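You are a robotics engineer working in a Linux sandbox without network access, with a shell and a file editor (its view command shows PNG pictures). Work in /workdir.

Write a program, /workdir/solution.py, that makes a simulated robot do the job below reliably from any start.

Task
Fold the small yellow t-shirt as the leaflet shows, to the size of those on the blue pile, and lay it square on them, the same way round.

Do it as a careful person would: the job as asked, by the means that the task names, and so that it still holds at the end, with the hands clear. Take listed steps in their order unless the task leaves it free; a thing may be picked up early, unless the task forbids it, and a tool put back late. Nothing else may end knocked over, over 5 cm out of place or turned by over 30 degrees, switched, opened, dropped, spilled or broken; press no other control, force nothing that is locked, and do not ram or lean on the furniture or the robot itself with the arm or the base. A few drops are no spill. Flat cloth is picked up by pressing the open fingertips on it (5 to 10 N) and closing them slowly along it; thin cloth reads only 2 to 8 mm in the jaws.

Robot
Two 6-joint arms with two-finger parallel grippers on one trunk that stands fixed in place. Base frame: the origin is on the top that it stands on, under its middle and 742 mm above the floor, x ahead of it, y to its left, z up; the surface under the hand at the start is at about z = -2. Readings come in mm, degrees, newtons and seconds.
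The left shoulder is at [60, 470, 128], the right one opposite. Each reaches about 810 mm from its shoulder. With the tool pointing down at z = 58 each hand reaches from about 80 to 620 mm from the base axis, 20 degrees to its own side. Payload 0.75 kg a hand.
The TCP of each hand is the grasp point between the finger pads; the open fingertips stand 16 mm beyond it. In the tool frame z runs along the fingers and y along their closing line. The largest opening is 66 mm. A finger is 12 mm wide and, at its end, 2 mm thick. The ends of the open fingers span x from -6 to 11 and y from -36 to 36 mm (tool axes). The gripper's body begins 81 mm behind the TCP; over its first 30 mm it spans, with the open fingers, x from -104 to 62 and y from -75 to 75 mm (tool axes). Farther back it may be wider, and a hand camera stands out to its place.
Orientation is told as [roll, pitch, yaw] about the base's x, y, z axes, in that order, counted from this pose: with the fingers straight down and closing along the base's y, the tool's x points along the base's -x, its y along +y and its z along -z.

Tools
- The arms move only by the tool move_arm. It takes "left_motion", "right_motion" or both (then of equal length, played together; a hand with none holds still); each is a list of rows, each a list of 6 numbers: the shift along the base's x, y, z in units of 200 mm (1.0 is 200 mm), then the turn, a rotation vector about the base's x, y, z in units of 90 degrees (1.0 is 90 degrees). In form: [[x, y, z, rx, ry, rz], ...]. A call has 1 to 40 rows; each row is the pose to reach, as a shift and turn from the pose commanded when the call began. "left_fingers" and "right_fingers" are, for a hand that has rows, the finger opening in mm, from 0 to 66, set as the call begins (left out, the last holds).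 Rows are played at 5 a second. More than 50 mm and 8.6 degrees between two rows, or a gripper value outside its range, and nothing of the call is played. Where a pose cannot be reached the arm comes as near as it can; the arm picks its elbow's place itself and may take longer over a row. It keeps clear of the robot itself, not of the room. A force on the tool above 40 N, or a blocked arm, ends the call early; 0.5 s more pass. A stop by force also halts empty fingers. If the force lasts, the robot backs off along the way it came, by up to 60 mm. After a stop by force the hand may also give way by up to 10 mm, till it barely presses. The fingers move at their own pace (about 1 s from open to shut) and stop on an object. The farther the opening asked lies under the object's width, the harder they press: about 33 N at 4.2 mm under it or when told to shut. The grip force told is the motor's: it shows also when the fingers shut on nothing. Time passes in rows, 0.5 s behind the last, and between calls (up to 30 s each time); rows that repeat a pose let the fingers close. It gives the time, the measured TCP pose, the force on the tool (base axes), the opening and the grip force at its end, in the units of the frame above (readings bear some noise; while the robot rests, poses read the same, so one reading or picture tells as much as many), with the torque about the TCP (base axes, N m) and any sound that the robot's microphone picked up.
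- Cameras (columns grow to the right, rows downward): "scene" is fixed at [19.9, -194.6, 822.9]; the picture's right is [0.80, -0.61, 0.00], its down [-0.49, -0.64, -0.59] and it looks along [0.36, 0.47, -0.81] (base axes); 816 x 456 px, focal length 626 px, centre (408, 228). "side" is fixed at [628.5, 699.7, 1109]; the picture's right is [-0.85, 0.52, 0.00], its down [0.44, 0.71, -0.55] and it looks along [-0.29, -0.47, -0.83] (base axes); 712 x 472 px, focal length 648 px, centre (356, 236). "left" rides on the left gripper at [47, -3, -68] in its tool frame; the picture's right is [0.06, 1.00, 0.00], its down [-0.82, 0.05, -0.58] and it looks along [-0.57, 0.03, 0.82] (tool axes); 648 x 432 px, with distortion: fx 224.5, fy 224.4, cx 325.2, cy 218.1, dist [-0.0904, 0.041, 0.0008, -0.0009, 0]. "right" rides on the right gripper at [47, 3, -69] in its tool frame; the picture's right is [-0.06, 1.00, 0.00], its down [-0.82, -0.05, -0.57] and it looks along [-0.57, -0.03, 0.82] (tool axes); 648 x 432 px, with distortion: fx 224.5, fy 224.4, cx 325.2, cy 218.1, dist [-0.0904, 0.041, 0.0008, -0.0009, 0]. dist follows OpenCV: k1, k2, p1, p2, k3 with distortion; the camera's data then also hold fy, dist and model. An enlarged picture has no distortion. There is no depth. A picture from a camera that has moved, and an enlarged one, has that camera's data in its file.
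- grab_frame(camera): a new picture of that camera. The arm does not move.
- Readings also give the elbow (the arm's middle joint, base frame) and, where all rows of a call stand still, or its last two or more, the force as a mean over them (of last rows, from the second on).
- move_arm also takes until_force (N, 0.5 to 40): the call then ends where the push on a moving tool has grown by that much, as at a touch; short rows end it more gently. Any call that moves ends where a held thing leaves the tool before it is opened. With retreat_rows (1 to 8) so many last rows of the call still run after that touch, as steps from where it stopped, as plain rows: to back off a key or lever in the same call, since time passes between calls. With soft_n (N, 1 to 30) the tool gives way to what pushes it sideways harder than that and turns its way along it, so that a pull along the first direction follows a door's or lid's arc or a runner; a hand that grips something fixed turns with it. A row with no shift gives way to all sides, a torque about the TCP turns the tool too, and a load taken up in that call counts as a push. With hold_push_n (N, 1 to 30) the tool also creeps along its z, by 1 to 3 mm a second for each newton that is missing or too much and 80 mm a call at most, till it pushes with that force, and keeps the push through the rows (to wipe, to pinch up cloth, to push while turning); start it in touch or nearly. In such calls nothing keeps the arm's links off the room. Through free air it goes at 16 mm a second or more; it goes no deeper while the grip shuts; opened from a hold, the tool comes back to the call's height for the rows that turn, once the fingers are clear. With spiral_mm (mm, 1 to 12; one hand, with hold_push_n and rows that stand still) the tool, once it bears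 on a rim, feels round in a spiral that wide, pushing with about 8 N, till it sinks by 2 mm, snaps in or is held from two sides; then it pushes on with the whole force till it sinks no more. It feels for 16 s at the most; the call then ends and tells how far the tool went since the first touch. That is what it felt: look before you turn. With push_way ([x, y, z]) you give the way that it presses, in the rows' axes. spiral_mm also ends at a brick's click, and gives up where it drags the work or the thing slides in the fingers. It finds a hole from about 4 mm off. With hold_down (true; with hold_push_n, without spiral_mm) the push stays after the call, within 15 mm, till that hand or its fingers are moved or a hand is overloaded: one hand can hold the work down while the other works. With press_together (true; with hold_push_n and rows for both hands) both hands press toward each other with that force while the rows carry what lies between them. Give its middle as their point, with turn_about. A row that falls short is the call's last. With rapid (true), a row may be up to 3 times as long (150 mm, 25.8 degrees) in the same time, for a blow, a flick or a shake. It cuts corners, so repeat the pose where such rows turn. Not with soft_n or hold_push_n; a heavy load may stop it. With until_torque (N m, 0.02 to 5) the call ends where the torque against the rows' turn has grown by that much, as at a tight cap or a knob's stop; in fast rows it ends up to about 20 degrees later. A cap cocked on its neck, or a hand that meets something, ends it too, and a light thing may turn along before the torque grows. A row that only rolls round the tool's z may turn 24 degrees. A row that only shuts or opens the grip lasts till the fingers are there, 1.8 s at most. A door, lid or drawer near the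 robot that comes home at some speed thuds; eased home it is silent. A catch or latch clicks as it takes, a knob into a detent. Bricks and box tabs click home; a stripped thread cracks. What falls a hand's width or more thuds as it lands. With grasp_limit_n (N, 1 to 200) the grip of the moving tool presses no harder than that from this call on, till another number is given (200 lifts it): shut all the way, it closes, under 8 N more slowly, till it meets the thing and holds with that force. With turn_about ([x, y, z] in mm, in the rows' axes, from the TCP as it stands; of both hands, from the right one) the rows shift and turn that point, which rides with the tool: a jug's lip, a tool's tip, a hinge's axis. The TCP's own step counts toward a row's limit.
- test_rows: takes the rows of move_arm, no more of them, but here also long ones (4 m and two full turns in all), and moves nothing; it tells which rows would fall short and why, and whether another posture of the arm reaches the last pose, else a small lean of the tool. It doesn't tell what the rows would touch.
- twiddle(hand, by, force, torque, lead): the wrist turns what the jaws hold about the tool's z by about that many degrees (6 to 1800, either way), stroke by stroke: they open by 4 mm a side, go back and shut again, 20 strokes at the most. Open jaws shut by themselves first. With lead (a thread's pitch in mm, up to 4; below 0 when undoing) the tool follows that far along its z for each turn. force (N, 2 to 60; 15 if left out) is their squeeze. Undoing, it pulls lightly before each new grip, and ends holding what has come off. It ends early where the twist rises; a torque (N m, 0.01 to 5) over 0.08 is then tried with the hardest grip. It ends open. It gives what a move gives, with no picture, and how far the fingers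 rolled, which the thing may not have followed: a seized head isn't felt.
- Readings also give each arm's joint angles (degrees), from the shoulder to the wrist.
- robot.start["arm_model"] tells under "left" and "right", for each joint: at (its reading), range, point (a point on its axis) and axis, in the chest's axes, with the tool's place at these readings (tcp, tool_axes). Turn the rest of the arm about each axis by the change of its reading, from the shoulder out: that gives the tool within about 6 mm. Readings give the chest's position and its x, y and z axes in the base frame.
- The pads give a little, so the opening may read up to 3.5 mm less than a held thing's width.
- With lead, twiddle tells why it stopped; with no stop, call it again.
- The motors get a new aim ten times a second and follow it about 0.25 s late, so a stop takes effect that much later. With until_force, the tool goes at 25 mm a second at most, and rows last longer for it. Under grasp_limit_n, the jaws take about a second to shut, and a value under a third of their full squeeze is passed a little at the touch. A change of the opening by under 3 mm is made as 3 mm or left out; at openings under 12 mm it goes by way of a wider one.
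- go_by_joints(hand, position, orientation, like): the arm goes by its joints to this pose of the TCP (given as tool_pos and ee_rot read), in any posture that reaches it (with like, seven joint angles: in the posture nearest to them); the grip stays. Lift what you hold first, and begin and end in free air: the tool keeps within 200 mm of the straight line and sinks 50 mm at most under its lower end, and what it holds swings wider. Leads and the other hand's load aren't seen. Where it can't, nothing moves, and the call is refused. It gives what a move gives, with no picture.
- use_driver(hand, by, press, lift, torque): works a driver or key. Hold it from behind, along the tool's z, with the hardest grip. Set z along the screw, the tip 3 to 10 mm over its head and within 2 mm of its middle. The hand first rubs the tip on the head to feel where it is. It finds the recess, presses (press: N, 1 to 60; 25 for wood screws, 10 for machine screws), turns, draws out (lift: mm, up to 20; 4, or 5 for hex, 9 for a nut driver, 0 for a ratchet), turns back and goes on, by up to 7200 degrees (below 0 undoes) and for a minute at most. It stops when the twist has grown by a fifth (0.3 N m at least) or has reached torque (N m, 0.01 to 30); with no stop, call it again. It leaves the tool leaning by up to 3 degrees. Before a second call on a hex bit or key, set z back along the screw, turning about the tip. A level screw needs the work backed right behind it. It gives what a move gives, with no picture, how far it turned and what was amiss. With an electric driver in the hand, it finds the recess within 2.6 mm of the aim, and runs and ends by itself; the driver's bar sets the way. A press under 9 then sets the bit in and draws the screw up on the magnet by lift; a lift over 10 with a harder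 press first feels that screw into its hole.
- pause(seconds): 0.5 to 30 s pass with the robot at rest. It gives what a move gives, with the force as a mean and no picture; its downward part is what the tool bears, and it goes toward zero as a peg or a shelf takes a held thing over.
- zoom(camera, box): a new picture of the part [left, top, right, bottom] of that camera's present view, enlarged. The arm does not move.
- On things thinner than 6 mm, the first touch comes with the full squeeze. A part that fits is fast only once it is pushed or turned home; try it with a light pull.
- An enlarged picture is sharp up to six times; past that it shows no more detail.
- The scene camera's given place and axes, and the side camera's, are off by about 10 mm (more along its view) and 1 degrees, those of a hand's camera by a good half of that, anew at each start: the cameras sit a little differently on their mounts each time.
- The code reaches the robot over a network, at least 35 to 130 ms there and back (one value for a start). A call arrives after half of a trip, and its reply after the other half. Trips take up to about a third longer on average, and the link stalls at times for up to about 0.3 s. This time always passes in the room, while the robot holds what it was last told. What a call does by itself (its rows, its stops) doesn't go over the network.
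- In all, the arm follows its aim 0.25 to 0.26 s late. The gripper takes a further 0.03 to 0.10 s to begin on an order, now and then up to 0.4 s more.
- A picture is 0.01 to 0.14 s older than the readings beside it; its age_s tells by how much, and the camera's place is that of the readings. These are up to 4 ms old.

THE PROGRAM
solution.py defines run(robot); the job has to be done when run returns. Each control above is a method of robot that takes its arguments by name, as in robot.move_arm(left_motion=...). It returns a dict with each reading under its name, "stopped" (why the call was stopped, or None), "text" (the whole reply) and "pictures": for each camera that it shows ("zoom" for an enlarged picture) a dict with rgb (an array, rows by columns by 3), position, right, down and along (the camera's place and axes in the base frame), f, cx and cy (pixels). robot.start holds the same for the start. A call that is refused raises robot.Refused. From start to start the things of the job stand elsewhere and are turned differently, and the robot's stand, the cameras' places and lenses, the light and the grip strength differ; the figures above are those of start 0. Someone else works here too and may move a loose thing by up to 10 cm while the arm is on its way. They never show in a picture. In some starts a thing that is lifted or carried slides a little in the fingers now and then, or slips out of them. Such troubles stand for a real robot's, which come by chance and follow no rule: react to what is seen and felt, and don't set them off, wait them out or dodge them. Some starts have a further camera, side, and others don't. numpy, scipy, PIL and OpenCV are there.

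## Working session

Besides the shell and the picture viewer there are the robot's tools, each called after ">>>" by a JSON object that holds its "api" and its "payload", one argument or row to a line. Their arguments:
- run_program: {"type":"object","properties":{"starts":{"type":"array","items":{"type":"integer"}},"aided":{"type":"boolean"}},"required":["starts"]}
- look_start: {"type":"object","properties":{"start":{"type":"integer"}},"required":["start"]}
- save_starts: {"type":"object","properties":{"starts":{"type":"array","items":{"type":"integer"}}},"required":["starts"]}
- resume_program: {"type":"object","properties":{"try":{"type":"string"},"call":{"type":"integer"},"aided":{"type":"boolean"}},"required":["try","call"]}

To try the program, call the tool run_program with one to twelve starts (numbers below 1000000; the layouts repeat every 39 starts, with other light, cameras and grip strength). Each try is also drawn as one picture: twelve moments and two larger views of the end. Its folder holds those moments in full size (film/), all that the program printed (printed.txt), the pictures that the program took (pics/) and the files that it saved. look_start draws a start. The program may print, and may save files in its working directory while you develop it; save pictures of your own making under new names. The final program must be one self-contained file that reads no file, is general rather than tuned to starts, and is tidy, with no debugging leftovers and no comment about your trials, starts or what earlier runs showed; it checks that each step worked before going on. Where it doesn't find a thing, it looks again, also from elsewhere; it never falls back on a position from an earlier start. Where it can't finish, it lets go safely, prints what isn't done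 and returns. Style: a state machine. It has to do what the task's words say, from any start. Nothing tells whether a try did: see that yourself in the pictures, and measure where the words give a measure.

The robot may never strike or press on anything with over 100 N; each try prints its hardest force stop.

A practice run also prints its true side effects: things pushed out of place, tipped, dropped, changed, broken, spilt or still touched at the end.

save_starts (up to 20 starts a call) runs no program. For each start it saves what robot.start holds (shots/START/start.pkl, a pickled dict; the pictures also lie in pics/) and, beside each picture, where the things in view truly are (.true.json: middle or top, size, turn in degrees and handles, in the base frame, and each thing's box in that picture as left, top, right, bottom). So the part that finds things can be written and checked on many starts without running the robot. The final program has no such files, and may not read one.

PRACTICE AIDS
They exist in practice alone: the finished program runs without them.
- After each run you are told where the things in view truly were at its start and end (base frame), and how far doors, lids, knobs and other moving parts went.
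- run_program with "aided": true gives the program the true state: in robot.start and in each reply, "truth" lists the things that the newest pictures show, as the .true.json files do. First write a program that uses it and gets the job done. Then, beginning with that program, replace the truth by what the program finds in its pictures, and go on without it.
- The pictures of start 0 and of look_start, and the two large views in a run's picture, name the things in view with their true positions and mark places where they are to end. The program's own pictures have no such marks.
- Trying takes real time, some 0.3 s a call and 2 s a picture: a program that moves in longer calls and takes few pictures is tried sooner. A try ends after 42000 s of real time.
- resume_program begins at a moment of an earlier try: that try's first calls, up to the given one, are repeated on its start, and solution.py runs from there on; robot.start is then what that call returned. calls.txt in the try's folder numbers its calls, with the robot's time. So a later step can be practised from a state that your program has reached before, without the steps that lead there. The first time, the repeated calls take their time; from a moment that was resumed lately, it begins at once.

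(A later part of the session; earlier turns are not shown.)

View /workdir/v/a.png

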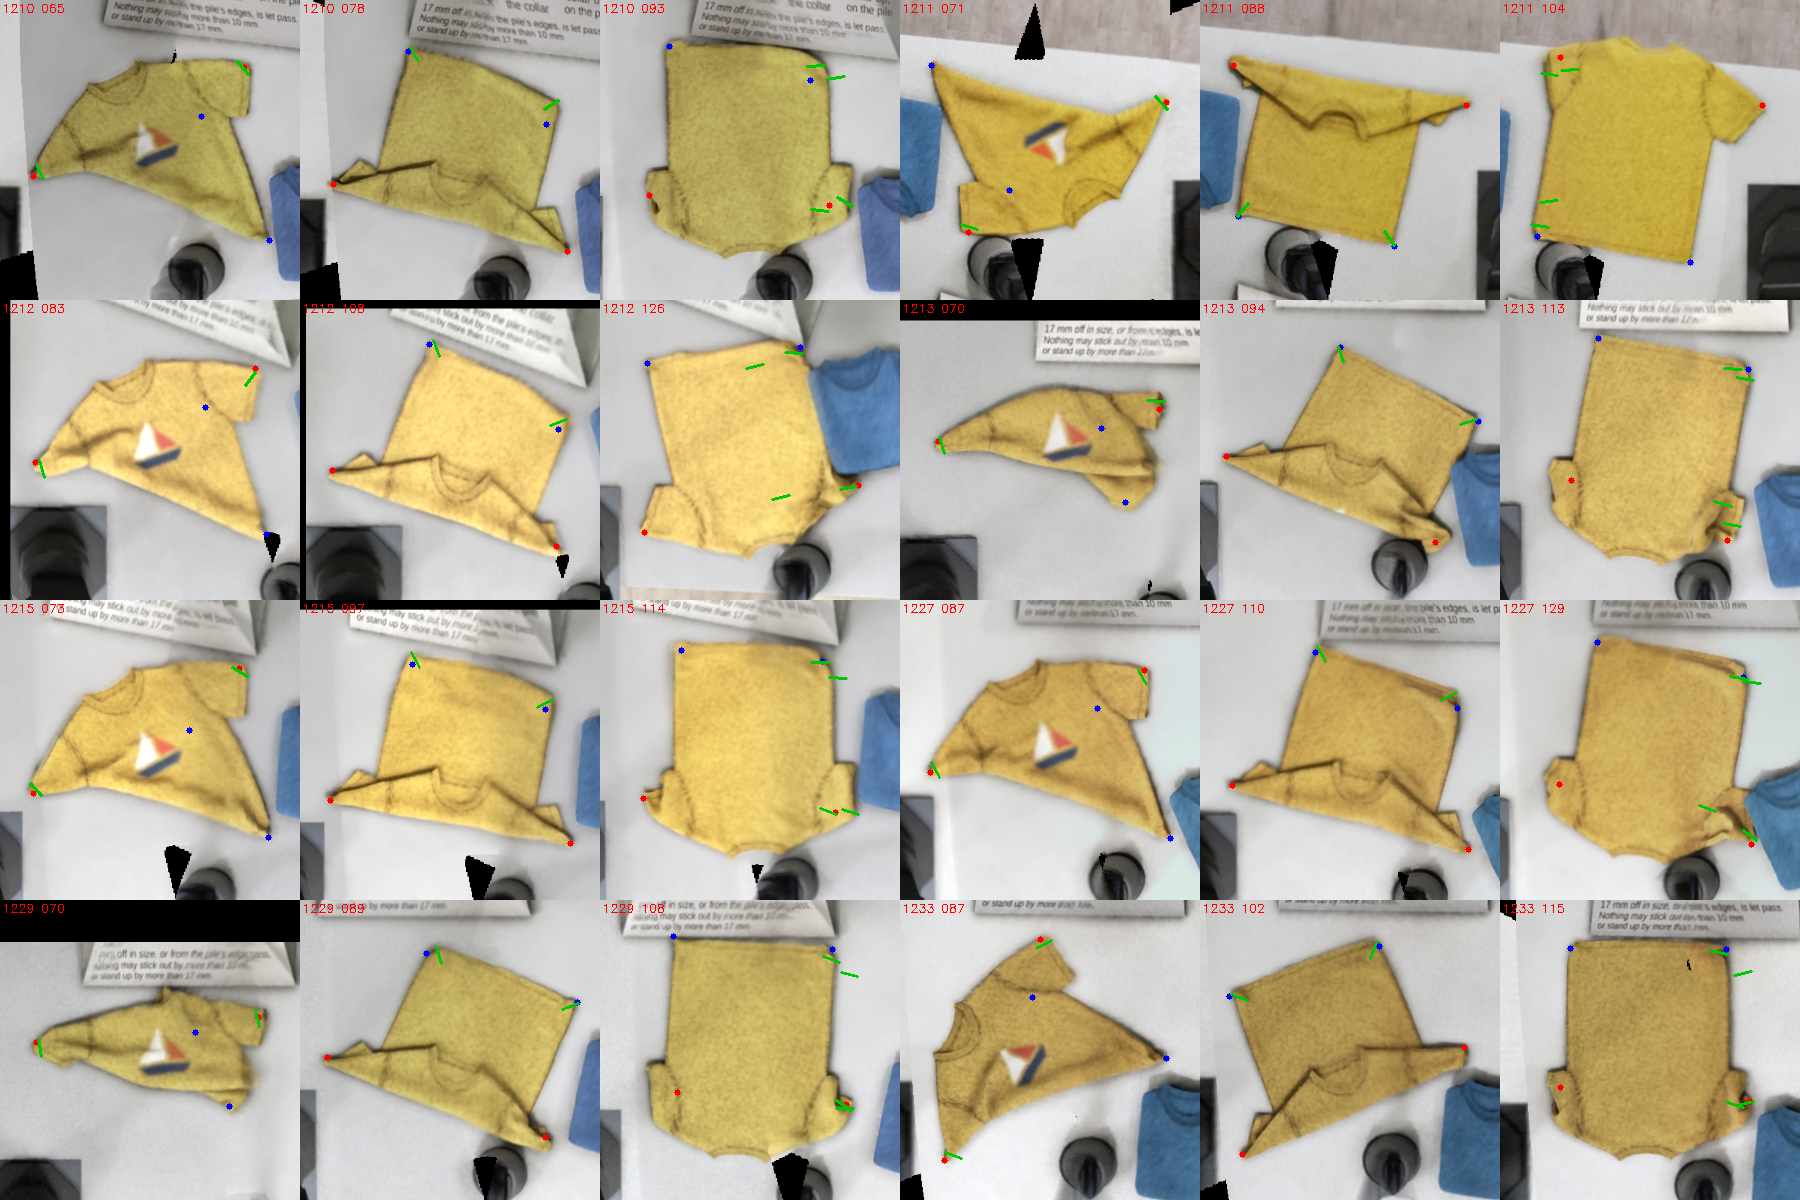

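```bash
cd /workdir && wc -l src/*.py && cat src/80_job.py
```

```text
   61 src/10_head.py
   88 src/20_kin.py
  123 src/30_view.py
  135 src/40_calib.py
  159 src/45_plan.py
   94 src/50_arms.py
  125 src/60_cloth.py
   87 src/65_room.py
  181 src/70_hands.py
  105 src/75_places.py
  606 src/80_job.py
 1764 total

# ---------------------------------------------------------------- the job

# The left hand's poses for the first look (the right's are mirrored): place, yaw, lean and its bearing.
FIRST_LOOKS = [((230, 250, 380), 0, 0, 0), ((290, 230, 330), 70, 10, 0), ((185, 235, 330), -60, 3, 0),
               ((220, 170, 280), -110, 10, 0), ((200, 200, 300), 0, 18, 90), ((170, 190, 280), 110, 10, 0),
               ((200, 190, 200), 30, 20, 0), ((230, 190, 300), 0, -12, 0)]
MOST_ROUNDS = 12

Sight = namedtuple("Sight", "cloth image views")
Grasp = namedtuple("Grasp", "point ridge")

# Laying the shirt down with two hands: the fingers' opening for the pinch, the widest gap between the
# hands, how far the shirt hangs down, how much of it is trailed out flat, and the fingers' lean at the end.
Lay = namedtuple("Lay", "opening gap hang trail lean")
SPREAD, FLAT = Lay(36, 470, 310, 310, 0.0), Lay(32, 298, 410, 415, 0.4)

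# A fold: the fingers' opening, the arc's rise as a share of its radius, the length that the round
# crease takes up, the height at which the fingers let go, and how far they then stroke on.
Fold = namedtuple("Fold", "opening rise allowance height comb")


def first_possible(attempt, options):
    """What the attempt gives for the first of the options that the arms can do."""
    for option in options:
        try:
            return attempt(option)
        except NoWay:
            continue
    raise NoWay("the arms can do it in none of the ways")


def abreast(middle, across, gap, z, ridges, strict, lean=(0.0, 0.0)):
    """Stops for two hands that hold an edge between them; across is the bearing from right to left."""
    return {hand: Stop(at_height(middle + SIDE[hand] * gap / 2 * heading(across), z),
                       ridges[hand] + across, strict, False, lean) for hand in HANDS}


def by_hand(stops):
    return {hand: [pair[hand] for pair in stops] for hand in stops[0]}


def leftward(v):
    """The bearing of the line from the right hand to the left, counted so that it passes through +y."""
    return np.pi / 2 + wrap(bearing(v) - np.pi / 2)


class Job:
    """The state machine. Each state is a method that does one step, checks it and names the next state."""

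    def __init__(self, robot):
        self.robot, self.hands = robot, Hands(robot)
        self.planner, self.arms = self.hands.planner, self.hands.arms
        self.leaflet = self.leaflet_home = self.pile = self.sight = self.hem = None
        self.pile_top, self.far_edge, self.rounds = 0.0, Frame((600, 0), 0.0), 0
        self.room, self.places = None, {}
        self.last_held, self.last_lay, self.tail, self.folded = [], None, None, []
        self.undone = "the shirt is not spread out"

    def run(self):
        state = self.look_around
        while state:
            try:
                state = state()
            except (Trouble, self.robot.Refused) as trouble:
                state = self.recover(state, trouble)

    # ------------------------------------------------------------ getting to know the table

    def look_from(self, looks, take):
        views = []
        for point, yaw, lean, toward in looks:
            ways = {}
            for hand in HANDS:
                place = np.multiply(point, [1, SIDE[hand], 1])
                outward = azimuth(hand, place)
                axes = tool_axes(outward + SIDE[hand] * yaw * DEG, lean * DEG, outward + SIDE[hand] * toward * DEG)
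                ways[hand] = [inverse(hand, place, axes)]
            self.hands.go(ways, OPEN, step=80)
            views += [take(hand) for hand in HANDS]
        return views

    def look_around(self):
        """Calibrates the hands' cameras, and finds the leaflet, the pile and the table."""
        hands = self.hands
        views = self.look_from(FIRST_LOOKS, self.arms.view)
        for hand in HANDS:
            own = [view for view in views if view.hand == hand]
            hands.fingers[hand], hands.white[hand] = finger_mask(own), table_white(own)
            for view in own:
                view.clear, view.white = ~grown(hands.fingers[hand], 3), hands.white[hand]
        errors, points = calibrate(views, hands.fingers)
        if len(points) < 50:
            raise Trouble("the pictures do not agree")
        self.arms.errors = errors
        for view in views:
            view.correct(errors[view.hand])
        self.pile = find_pile(views, 30.0)
        self.pile_top = self.pile and height_of(self.pile, points)
        if self.pile_top is None:
            raise Trouble("the pile is not found")
        self.set_leaflet(find_leaflet(points, 0.0))
        self.look_at_pile()
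        self.feel_table(is_yellow(mosaic(views, ROOM, 10.0)))
        self.set_leaflet(find_leaflet(points, self.planner.table))
        if self.leaflet is None:
            self.far_edge = find_far_edge(views, self.planner.table)
        return self.make_room

    def set_leaflet(self, frame):
        """Without a leaflet ahead, the hands keep out of the unseen room behind the robot."""
        self.leaflet = frame
        self.planner.things["leaflet"] = (leaflet_box(frame, self.planner.table) if frame else
                                          Box(np.array([-300, 0, 120]), np.eye(3), (200, 400, 150)))

    def look_at_pile(self):
        for _ in range(3):
            view = self.view_of_pile()
            pile = find_pile([view], self.pile_top) or find_pile(self.look_from(FIRST_LOOKS[:4], self.hands.view),
                                                                 self.pile_top)
            if pile is None:
                continue
            moved, self.pile = norm(pile.frame.origin - self.pile.frame.origin), pile
            self.planner.things["pile"] = pile_box(pile, self.planner.table, self.pile_top + 5)
            if moved < 25 and pile.dent < 15:
                return
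        raise Trouble("the pile is not found")

    def view_of_pile(self):
        middle = at_height(self.pile.frame.place((self.pile.length / 2, 0)), self.pile_top)
        nearer = "left" if middle[1] > 0 else "right"

        def view(option):
            hand, distance, quarters = option
            posture = looking(hand, middle, distance, self.pile.frame.angle + quarters * np.pi / 2)
            if self.planner.clearance(hand, body(hand, posture, OPEN)) < 15:
                raise NoWay("no room for the camera")
            self.hands.travel({hand: [posture], OTHER[hand]: [parked(OTHER[hand])]}, OPEN)
            return self.hands.view(hand)

        return first_possible(view, itertools.product((nearer, OTHER[nearer]), (400, 360, 320), (1, -1, 0, 2)))

    def feel_table(self, shirt):
        """Each hand touches the bare table at a free spot."""
        room = Places(self.planner, Frame((370, 0), 0.0))
        free = np.minimum.reduce([room.tall, room.low + 30, ROOM.cell * ndimage.distance_transform_edt(~shirt) + 30])
        ways = {}
        for hand in HANDS:
            score = np.minimum(free, 90) - 0.1 * norm(ROOM.xy - [260, SIDE[hand] * 190])
            spot = ROOM.xy.reshape(-1, 2)[np.argmax(score - 100 * (SIDE[hand] * ROOM.xy[..., 1] < 110))]
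            ways[hand] = [Stop(at_height(spot, self.pile_top - 30), azimuth(hand, spot), 1.0, True)]
        self.hands.press({hand: path[0] for hand, path in self.hands.plan_anew(ways, 30)[0].items()}, 30)
        self.hands.level = {hand: self.hands.tips(hand)[2] for hand in HANDS}
        self.planner.table = np.mean(list(self.hands.level.values()))
        self.hands.nudge(dict.fromkeys(HANDS, 80 * UP))

    def choose_places(self):
        self.room = Places(self.planner, self.far_edge)
        collar_far = self.pile.frame.along[0] < 0
        self.places = {"rope": self.room.for_rope(), "spread": self.room.for_spread(collar_far),
                       "flat": self.room.for_flat(collar_far)}

    def make_room(self):
        """Sets the leaflet back for the time being if the shirt could not lie flat before it."""
        self.choose_places()
        if self.leaflet:
            now, back = self.leaflet, Frame((520, self.leaflet.origin[1]), 0.0)
            self.set_leaflet(back)
            gain = self.places["flat"][0].cost - Places(self.planner, self.far_edge).for_flat(False)[0].cost
            self.set_leaflet(now)
            if gain > 0.8:
                self.leaflet_home = self.leaflet_home or now
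                self.slide_leaflet(back)
                self.choose_places()
        return self.assess

    def look_at_leaflet(self):
        """The pictures tell its sideways place poorly, so there the hands' feel counts unless it is far off."""
        views = []
        for looks in ([FIRST_LOOKS[4], FIRST_LOOKS[6], FIRST_LOOKS[7]], FIRST_LOOKS[:3]):
            views += self.look_from(looks, self.hands.view)
            frame = find_leaflet(points_in_space(views), self.planner.table)
            if frame:
                sideways = frame.local(self.leaflet.origin)[1]
                return self.set_leaflet(Frame(frame.place((0, sideways * (abs(sideways) < 55))), frame.angle))
        raise Trouble("the leaflet is not found")

    def slide_leaflet(self, goal):
        """Takes the leaflet by its two side edges and slides it there, or as far as it goes lightly."""
        frames = [Frame(x[:2], x[2]) for x in np.linspace([*self.leaflet.origin, self.leaflet.angle],
                                                          [*goal.origin, goal.angle], 5)]

        def way(hand, dip, skew, roll):
            finger = turn([0, 0, SIDE[hand] * skew]) @ [0, -SIDE[hand] * np.cos(dip), -np.sin(dip)]
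            side = roll * unit(np.cross([1, 0, 0], finger))
            tool = np.column_stack([side, np.cross(finger, side), finger])
            path = []
            for frame, back in [(frames[0], 95), *((frame, 0) for frame in frames), (frames[-1], 70)]:
                card = spin(2, frame.angle) @ spin(1, CARD_LEAN)
                point = card @ ([0, SIDE[hand] * (CARD_HALF_WIDTH - 32), 105] - back * finger)
                path.append(inverse(hand, at_height(frame.origin, self.planner.table) + point, card @ tool))
            path = np.array(path)
            gap = self.planner.clearance(hand, body(hand, path[:1], 50)).min()
            return (min(joint_room(path).min(), 0.2) - 0.3 * skew - 0.02 * max(0, 10 - gap)
                    - 0.1 * abs(np.diff(path, axis=0)).max()), path

        paths = {hand: max((way(hand, dip * DEG, skew * DEG, roll) for dip in (22, 32) for skew in (0, 8, 16, 24)
                            for roll in (1, -1)), key=lambda found: found[0])[1] for hand in HANDS}
        paths = {hand: np.clip(path, JOINT_LOW, JOINT_HIGH) for hand, path in paths.items()}
        self.hands.travel({hand: [shifted(hand, path[0], [-90, 0, 70]), path[0]] for hand, path in paths.items()}, 56)
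        try:
            self.hands.go({hand: path[1:2] for hand, path in paths.items()}, step=20)
            self.hands.nudge(dict.fromkeys(HANDS, 0), 0, grasp_limit_n=14)
            held = self.leaflet.local(self.hands.middle())
            self.hands.go({hand: path[2:-1] for hand, path in paths.items()}, step=20, until_force=13)
            angle = bearing(self.hands.tips("left") - self.hands.tips("right")) - np.pi / 2
            self.set_leaflet(Frame(Frame(self.hands.middle(), angle).place(-held), angle))
        finally:
            self.hands.nudge(dict.fromkeys(HANDS, 0), 50, grasp_limit_n=200)
            self.hands.go({hand: [shifted(hand, self.arms.joints(hand), extra - 75 * self.arms.aim(hand)[1][:, 2])
                                  for extra in ([0, 0, 0], [-100, 0, 80])] for hand in HANDS})
        self.hands.travel({hand: [parked(hand)] for hand in HANDS}, OPEN)
        self.look_at_leaflet()

    # ------------------------------------------------------------ spreading the shirt out

    def look(self, height=4.0):
        """The shirt from above, looked for farther afield if it is not in the middle."""
        views, aside = [], -40 * np.sign(self.pile.frame.origin[1])
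        for x, y in ((245, 155), (330, 400), (180, 170)):
            self.hands.travel({hand: [looking(hand, np.array([x, aside + SIDE[hand] * y, 0]), 450,
                                              -SIDE[hand] * np.pi / 2)] for hand in HANDS}, OPEN)
            views += [self.hands.view(hand) for hand in HANDS]
            mask, seen = self.shirt_in(views, self.planner.table + height)
            if mask.sum() > 4000 and ((grown(mask, 3) & ~seen).sum() < 50 or len(views) == 6):
                self.sight = Sight(Outline(MAP, mask), mosaic(views, MAP, self.planner.table + height), views)
                return self.sight.cloth
        raise Trouble("the shirt is not found")

    def shirt_in(self, views, z):
        """The cells of the map that are yellow in all the views that show them well, and those shown."""
        mask, seen = True, False
        for view in views:
            image, clear = view.colours(MAP, z)
            clear &= unit(view.position - at_height(MAP.xy, z))[..., 2] > 0.62
            mask, seen = mask & (is_yellow(image) | ~clear), seen | clear
        if self.leaflet:
            u, v = np.moveaxis(self.leaflet.local(MAP.xy), -1, 0)
            mask &= (u < 70) | (abs(v) > 1.3 * CARD_HALF_WIDTH)
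        return grown(ndimage.binary_fill_holes(grown(largest_part(grown(mask & seen, -1)), 7)), -6), seen

    def print_shows(self, below=np.inf):
        """Whether the print on the chest shows, no farther from the hem than this."""
        inner = grown(self.sight.cloth.mask, -4) & (self.hem.local(MAP.xy)[..., 0] < below)
        foreign = ~is_yellow(self.sight.image) & (self.sight.image[..., 2] > 0.22)
        return grown(inner & foreign, -1).sum() > 25

    def assess(self):
        """Looks at how the shirt lies and chooses the step that opens it further."""
        self.rounds += 1
        if self.rounds > MOST_ROUNDS:
            return self.finish
        self.undone, self.folded = "the shirt is not spread out", []
        cloth = self.look()
        self.hem, likeness = find_hem(cloth)
        if likeness < 0.77 or cloth.area < 85000:
            return self.spread_by_ends if self.far_pairs() else self.string_out
        length = self.hem.local(cloth.rim)[:, 0].max()
        if self.print_shows(length - 40):
            return self.turn_over
        if self.lies_flat():
            return self.fold_side
        facing = self.hem.along @ self.places["flat"][0].frame.along > 0.2
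        return self.lay_by_hem if facing and self.last_lay is not FLAT else self.spread_by_sleeves

    def lies_flat(self):
        cloth = self.sight.cloth
        u, v = self.hem.local(cloth.rim).T
        shoulders = cloth.depth(self.hem.place(both_sides(along_polyline(HALF_BODY[1:], 15))))
< truncated lines 293-358 >
...hands.let_go(paths)
        return self.assess

    def string_out(self):
        """Takes the corner that sticks out most, or that hung lowest, so that an end of the shirt comes out."""
        cloth = self.sight.cloth
        tips = sorted(cloth.tips(), key=lambda tip: self.crowded(self.corner(tip[0]).point) + (
            50 * tip[1] - norm(tip[0] - cloth.core()) if self.tail is None else 300 * tip[1] + norm(tip[0] - self.tail)))
        return self.hang_from([self.corner(tip) for tip, _ in tips])

    def turn_over(self):
        """Takes the sleeve next to the pile over to the other side, which turns the shirt face down."""
        return self.hang_from([self.sleeve_tips()["left" if self.pile.frame.origin[1] > 0 else "right"]])

    def lay_stops(self, place, ridges, gap, lay):
        """Lowers the hanging shirt so that it trails behind the hands and ends flat at the place."""
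        flat = max(24, lay.hang - lay.trail + 20)
        track = [(lay.trail + 12, lay.hang + 25), *np.linspace((lay.trail, lay.hang - 20), (38, flat), 9), (8, 9)]
        pairs = [abreast(place.frame.place((u, 0)), leftward(place.left * place.frame.across), gap,
                         self.planner.table + z, ridges, 0.1 if z > 150 else 1.0, lay.lean * place.frame.along * (z < 150))
                 for u, z in track]
        for hand, stop in itertools.chain(*(pair.items() for pair in pairs)):
            stop.point[2] = max(stop.point[2], self.ground(hand, stop.point, 25) + 9)
        return pairs

    def plan_lift(self, grasps, place, gap, lay, lean=(0.0, 0.0)):
        """Plans the whole of picking up two corners, drawing them apart and laying the shirt at the place."""
        line = grasps["left"].point - grasps["right"].point
        start = np.r_[grasps["right"].point + line / 2, leftward(line), min(gap, norm(line)), 70]
        end = np.r_[place.frame.place((lay.trail + 12, 0)), leftward(place.left * place.frame.across), gap, lay.hang + 25]
        ridges = {hand: grasps[hand].ridge - start[2] for hand in HANDS}
        shares = np.linspace(0, 1, 7)[:, None] ** [1.6, 1.6, 1.3, 1, 0.8]
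        stops = [{hand: self.on_cloth(hand, grasps[hand], 1.0, lean) for hand in HANDS}]
        stops += [abreast(x[:2], *x[2:], ridges, 0.1) for x in start + shares * (end - start)]
        stops += self.lay_stops(place, ridges, lay.gap, lay)
        paths = self.hands.plan_anew(by_hand(stops), lay.opening)[0]
        return {hand: path[:9] for hand, path in paths.items()}, ridges, place

    def lay_down(self, place, ridges, gap, lay):
        stops = self.lay_stops(place, ridges, gap, lay)
        self.hands.go(self.hands.plan_on(by_hand(stops)), step=60)
        self.hands.settle({hand: stop.point for hand, stop in stops[-1].items()})
        self.last_held = [self.hands.tips(hand)[:2] for hand in HANDS]
        self.last_lay, self.tail = lay, place.frame.place((lay.trail + 100, 0))
        self.hands.let_go(HANDS)
        return self.assess

    def spread_by_ends(self):
        return self.spread(self.far_pairs()[:4])

    def spread_by_sleeves(self):
        return self.spread([self.sleeve_tips()])

    def spread(self, pairs):
        """Hangs the shirt between the first of these pairs of corners in reach and lays it down broadside."""
        def plan(option):
            grasps, place = option
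            return self.plan_lift(grasps, place, min(norm(grasps["left"].point - grasps["right"].point) - 15, 420), SPREAD)

        try:
            paths, ridges, place = first_possible(plan, itertools.product(pairs, self.places["spread"][:8]))
        except NoWay:
            return self.string_out
        paths = self.pinch(paths, SPREAD.opening)
        self.hands.go({hand: [*path[:-1], 0.85 * path[-2] + 0.15 * path[-1]] for hand, path in paths.items()}, step=70)
        self.hands.draw_apart({hand: path[-1] for hand, path in paths.items()})
        return self.lay_down(place, ridges, min(self.hands.gap() + 2, SPREAD.gap), SPREAD)

    def lay_by_hem(self):
        """Hangs the shirt from the hem's corners and lays it flat, the same side up."""
        cloth, hem, grasps = self.sight.cloth, self.hem, {}
        for hand in HANDS:
            side = SIDE[hand] * np.sign(hem.across[1])
            outward = unit(side * hem.across - hem.along)
            corner = cloth.farthest(outward, hem.place((0, side * HALF_HEM)), 45)
            grasps[hand] = Grasp(corner - self.HEM_INSET * outward, hem.angle + side * self.HEM_SLANT)
        try:
            paths, ridges, place = first_possible(
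                lambda place: self.plan_lift(grasps, place, FLAT.gap - 20, FLAT, self.HEM_LEAN * hem.along), self.places["flat"][:5])
        except NoWay:
            return self.spread_by_sleeves
        paths = self.pinch(paths, FLAT.opening)
        gap = min(self.hands.gap() + 12, FLAT.gap)
        self.hands.go({hand: path[:-1] for hand, path in paths.items()}, step=70)
        return self.lay_down(place, ridges, gap, FLAT)

    # ------------------------------------------------------------ folding

    def arc(self, hand, start, crease, fold, ridge):
        """Stops that take a pinched edge over the crease."""
        u, v = crease.local(start)
        radius, level = -u - fold.allowance / 2, self.hands.level[hand]
        return [Stop(at_height(crease.place((u + radius * (1 - np.cos(angle)), v)),
                               level + fold.height * angle / np.pi + fold.rise * radius * np.sin(angle)),
                     ridge, 1.0, False, (0.6 * np.cos(angle) - 0.3) * crease.along) for angle in between(0, np.pi, 8)]

    def share_out(self, points, way, opening):
        """Joint paths for the easiest way to share out these points among the hands."""
        plans = []
        for hands in itertools.permutations(HANDS, len(points)):
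            try:
                plans.append(self.hands.plan_anew({hand: way(hand, point) for hand, point in zip(hands, points)}, opening))
            except NoWay:
                continue
        if not plans:
            raise NoWay("the hands cannot get at the shirt where it lies")
        return min(plans, key=lambda plan: plan[1])[0]

    def fold_over(self, points, crease, fold):
        hands, ridge = self.hands, crease.angle + np.pi / 2
        paths = self.share_out(points, lambda hand, point: [
            self.on_cloth(hand, Grasp(point, ridge), 3.0), *self.arc(hand, point, crease, fold, ridge)], fold.opening)
        self.pinch(paths, fold.opening)
        ways = {hand: self.arc(hand, hands.tips(hand), crease, fold, hands.ridge(hand)) for hand in paths}
        hands.go(hands.plan_on(ways), step=35)
        hands.settle({hand: way[-1].point for hand, way in ways.items()})
        self.snap2()
        hands.let_uncurl(paths, fold.comb, crease.along)

    def slide(self, points, frame, goal):
        """Presses the fingertips on these points of the frame and slides the shirt till the frame is at the goal."""
        paths = self.share_out(points, lambda hand, point: [
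            self.on_cloth(hand, Grasp(x[:2], x[2]), 0.1)
            for x in np.linspace([*frame.place(point), frame.angle], [*goal.place(point), goal.angle], 3)], 24)
        self.hands.wipe(paths, 24)

    def cuff(self, side):
        """Where to pinch the sleeve's end, clear of the things around it."""
        cloth = self.sight.cloth
        u, v = self.hem.local(cloth.rim).T
        room = ROOM.sample(np.minimum(self.room.tall, self.room.low + 10), cloth.rim)
        return cloth.inside(cloth.rim[np.argmax(np.minimum(side * v, 215) - 0.3 * abs(u - 325)
                                                - 1.5 * np.maximum(0, 22 - room))], 10)

    def fold_side(self):
        """Folds one side in by the hem's corner and the cuff, beginning with the side next to the pile."""
        self.undone = "the sides are not folded in"
        cloth, hem = self.sight.cloth, self.hem
        side = -self.folded[0] if self.folded else np.sign(hem.local(self.pile.frame.origin)[1])
        self.fold_over([cloth.inside(hem.place((28, side * HALF_HEM)), 8), self.cuff(side)],
                       Frame(hem.place((0, side * (self.pile.width - self.NARROWER) / 2)), hem.angle - side * (np.pi / 2 - self.TAPER)), self.SIDE_FOLD)
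        self.folded.append(side)
        return self.check_side if len(self.folded) == 2 else self.draw_nearer

    def draw_nearer(self):
        """Slides the shirt toward its first crease, so that both hands reach the other side."""
        side = self.folded[0]
        goal = self.room.nearer(self.hem, side, self.hem.local(self.cuff(-side)))
        if norm(goal.origin - self.hem.origin) > 5:
            self.slide([(50, side * 55), (320, side * 55)], self.hem, goal)
            self.hem = goal
        return self.check_side

    def check_side(self):
        """Finds the first crease anew, since the shirt is measured from it."""
        cloth, first, half = self.look(7), self.folded[0], (self.pile.width - self.NARROWER) / 2
        rim = np.r_[along_polyline([(20, first * half), (340, first * (half + 340 * self.TAPER))], 10), along_polyline([(0, -70), (0, 70)], 16)]
        self.hem, depths = cloth.fit(self.hem, rim)
        if np.median(abs(depths)) > 6:
            raise Trouble("the side did not fold straight")
        return self.fold_hem if len(self.folded) == 2 else self.fold_side

    def fold_hem(self):
        self.undone = "the hem is not folded up"
        cloth = self.sight.cloth
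        strip = self.strip = fit_block(cloth, self.hem.angle)
        crease = Frame(strip.frame.place((strip.length - self.pile.length + self.SHORTER, 0)), strip.frame.angle)
        self.fold_over([cloth.inside(strip.frame.place((0, side * 62)), 9) for side in (1, -1)], crease, self.HEM_FOLD)
        self.hem = crease
        return self.draw_clear

    def draw_clear(self):
        """Slides the packet to where the hands have room at its collar end."""
        goal = self.room.clear_of_things(self.hem, self.pile.length)
        if norm(goal.origin - self.hem.origin) > 5:
            self.slide([(45, 62), (45, -62)], self.hem, goal)
        return self.carry_to_pile

    def carry_stops(self, packet, grips, across):
        """Stops that take all layers at the shoulders, hang the packet up and lay it on the pile the other side up."""
        pile, top, frame = self.pile.frame, self.pile_top, packet.frame
        left = np.sign(frame.across[1])
        first, last = leftward(left * frame.across), leftward(-left * pile.across)
        gap, off = across[0] - across[1], left * np.mean(across)
        hang = frame.local(np.mean(grips, 0))[0] - self.CARRY_OPENING / 2
        ridges, tilt = dict.fromkeys(HANDS, 0.0), self.TILT
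        stops = [{hand: Stop(at_height(grip, self.hands.level[hand] + self.CARRY_OPENING / 2 * np.sin(tilt)), first,
                             3.0, True, slope=-tilt * frame.along) for hand, grip in zip(HANDS, grips)}]
        high = top + hang + 55
        for share in (0.15, 0.45, 0.75, 1):
            stops.append(abreast(frame.place((hang - 0.7 * hang * share ** 1.5, off)), first, gap, high * share,
                                 ridges, 0.5, -0.5 * (1 - share) * frame.along))
        begin, end = frame.place((0.3 * hang, off)), pile.place((self.TOUCH, -off))
        for x in between([*begin, first], [*end, last], 5):
            clear_of_mast = np.sqrt(max(0, 1 - (x[1] / 210) ** 2)) * 150
            stops.append(abreast(np.array([max(x[0], clear_of_mast or x[0]), x[1]]), x[2], gap, high, ridges, 0.5))
        for share in np.linspace(0, 1, 8):
            u, z = self.TOUCH + (hang - self.TOUCH) * share, top + 20 + (hang - 20 - self.SINK) * (1 - share ** 1.25)
            stops.append(abreast(pile.place((u, -off)), last, gap, z, ridges, 1.0, -self.LAY_LEAN * share * pile.along))
        return stops

    def carry_to_pile(self):
        """Hangs the packet from its collar end, which keeps its folds shut, and lays it on the pile."""
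        self.undone = "the shirt is not on the pile"
        self.look_at_pile()
        hands, cloth = self.hands, self.look(10)
        packet = self.packet = fit_block(cloth, self.hem.angle)
        u, v = packet.frame.local(cloth.rim).T

        def plan(across):
            grips = [packet.frame.place((u[abs(v - place) < 5].max() - self.CARRY_INSET, place))
                     for place in np.sign(packet.frame.across[1]) * np.array(across)]
            stops = self.carry_stops(packet, grips, across)
            return stops, hands.plan_anew(by_hand(stops), self.CARRY_OPENING)[0]

        stops, paths = first_possible(plan, [(64, -64), (69, -69), (40, -70), (70, -40)])
        paths = hands.pinch(paths, self.CARRY_OPENING, dict.fromkeys(HANDS, -packet.frame.along))
        hands.go({hand: path[:2] for hand, path in paths.items()})
        self.snap()
        hands.go({hand: path[2:9] for hand, path in paths.items()})
        hands.settle({hand: stop.point for hand, stop in stops[9].items()})
        self.snap()
        hands.go({hand: path[9:] for hand, path in paths.items()}, step=30)
        hands.settle({hand: stop.point for hand, stop in stops[-1].items()})
        self.snap()
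        hands.let_uncurl(HANDS, OPEN, self.pile.frame.along)
        return self.check_pile

    def check_pile(self):
        views = [self.view_of_pile()]
        z = self.pile_top + 14
        self.sight = Sight(Outline(MAP, self.shirt_in(views, z)[0]), mosaic(views, MAP, z), views)
        self.packet = fit_block(self.sight.cloth, self.pile.frame.angle)
        return self.finish

    # ------------------------------------------------------------ ending

    def recover(self, state, trouble):
        """Puts down whatever is held and gets the hands clear, so that the job can go on from a new look."""
        print("%s: %s" % (state.__name__, str(trouble)[:60]))
        hands = self.hands
        try:
            holders = sorted((hand for hand in hands.holding if self.arms.opening(hand) >= 0.5),
                             key=lambda hand: SIDE[hand] * self.pile.frame.origin[1])[:1]
            hands.holding = set(holders)
            hands.let_go([hand for hand in HANDS if hand not in holders])
            for hand in holders:
                hands.travel({OTHER[hand]: [parked(OTHER[hand])]})
                hands.go(first_possible(lambda place: hands.plan_on(
                    {hand: self.rope_stops(hand, hands.tips(hand) + 30 * UP, 0.0, place)}), self.places["rope"][:4]), step=70)
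                hands.let_go([hand])
        except (Trouble, self.robot.Refused):
            hands.holding = set()
            self.arms.play({hand: [shifted(hand, self.arms.joints(hand), 40 * UP)] for hand in HANDS}, 30)
        return self.assess if self.places else None

    def finish(self):
        if self.leaflet_home:
            self.look_at_leaflet()
            self.slide_leaflet(self.leaflet_home)
        self.hands.travel({hand: [parked(hand)] for hand in HANDS}, OPEN)
```

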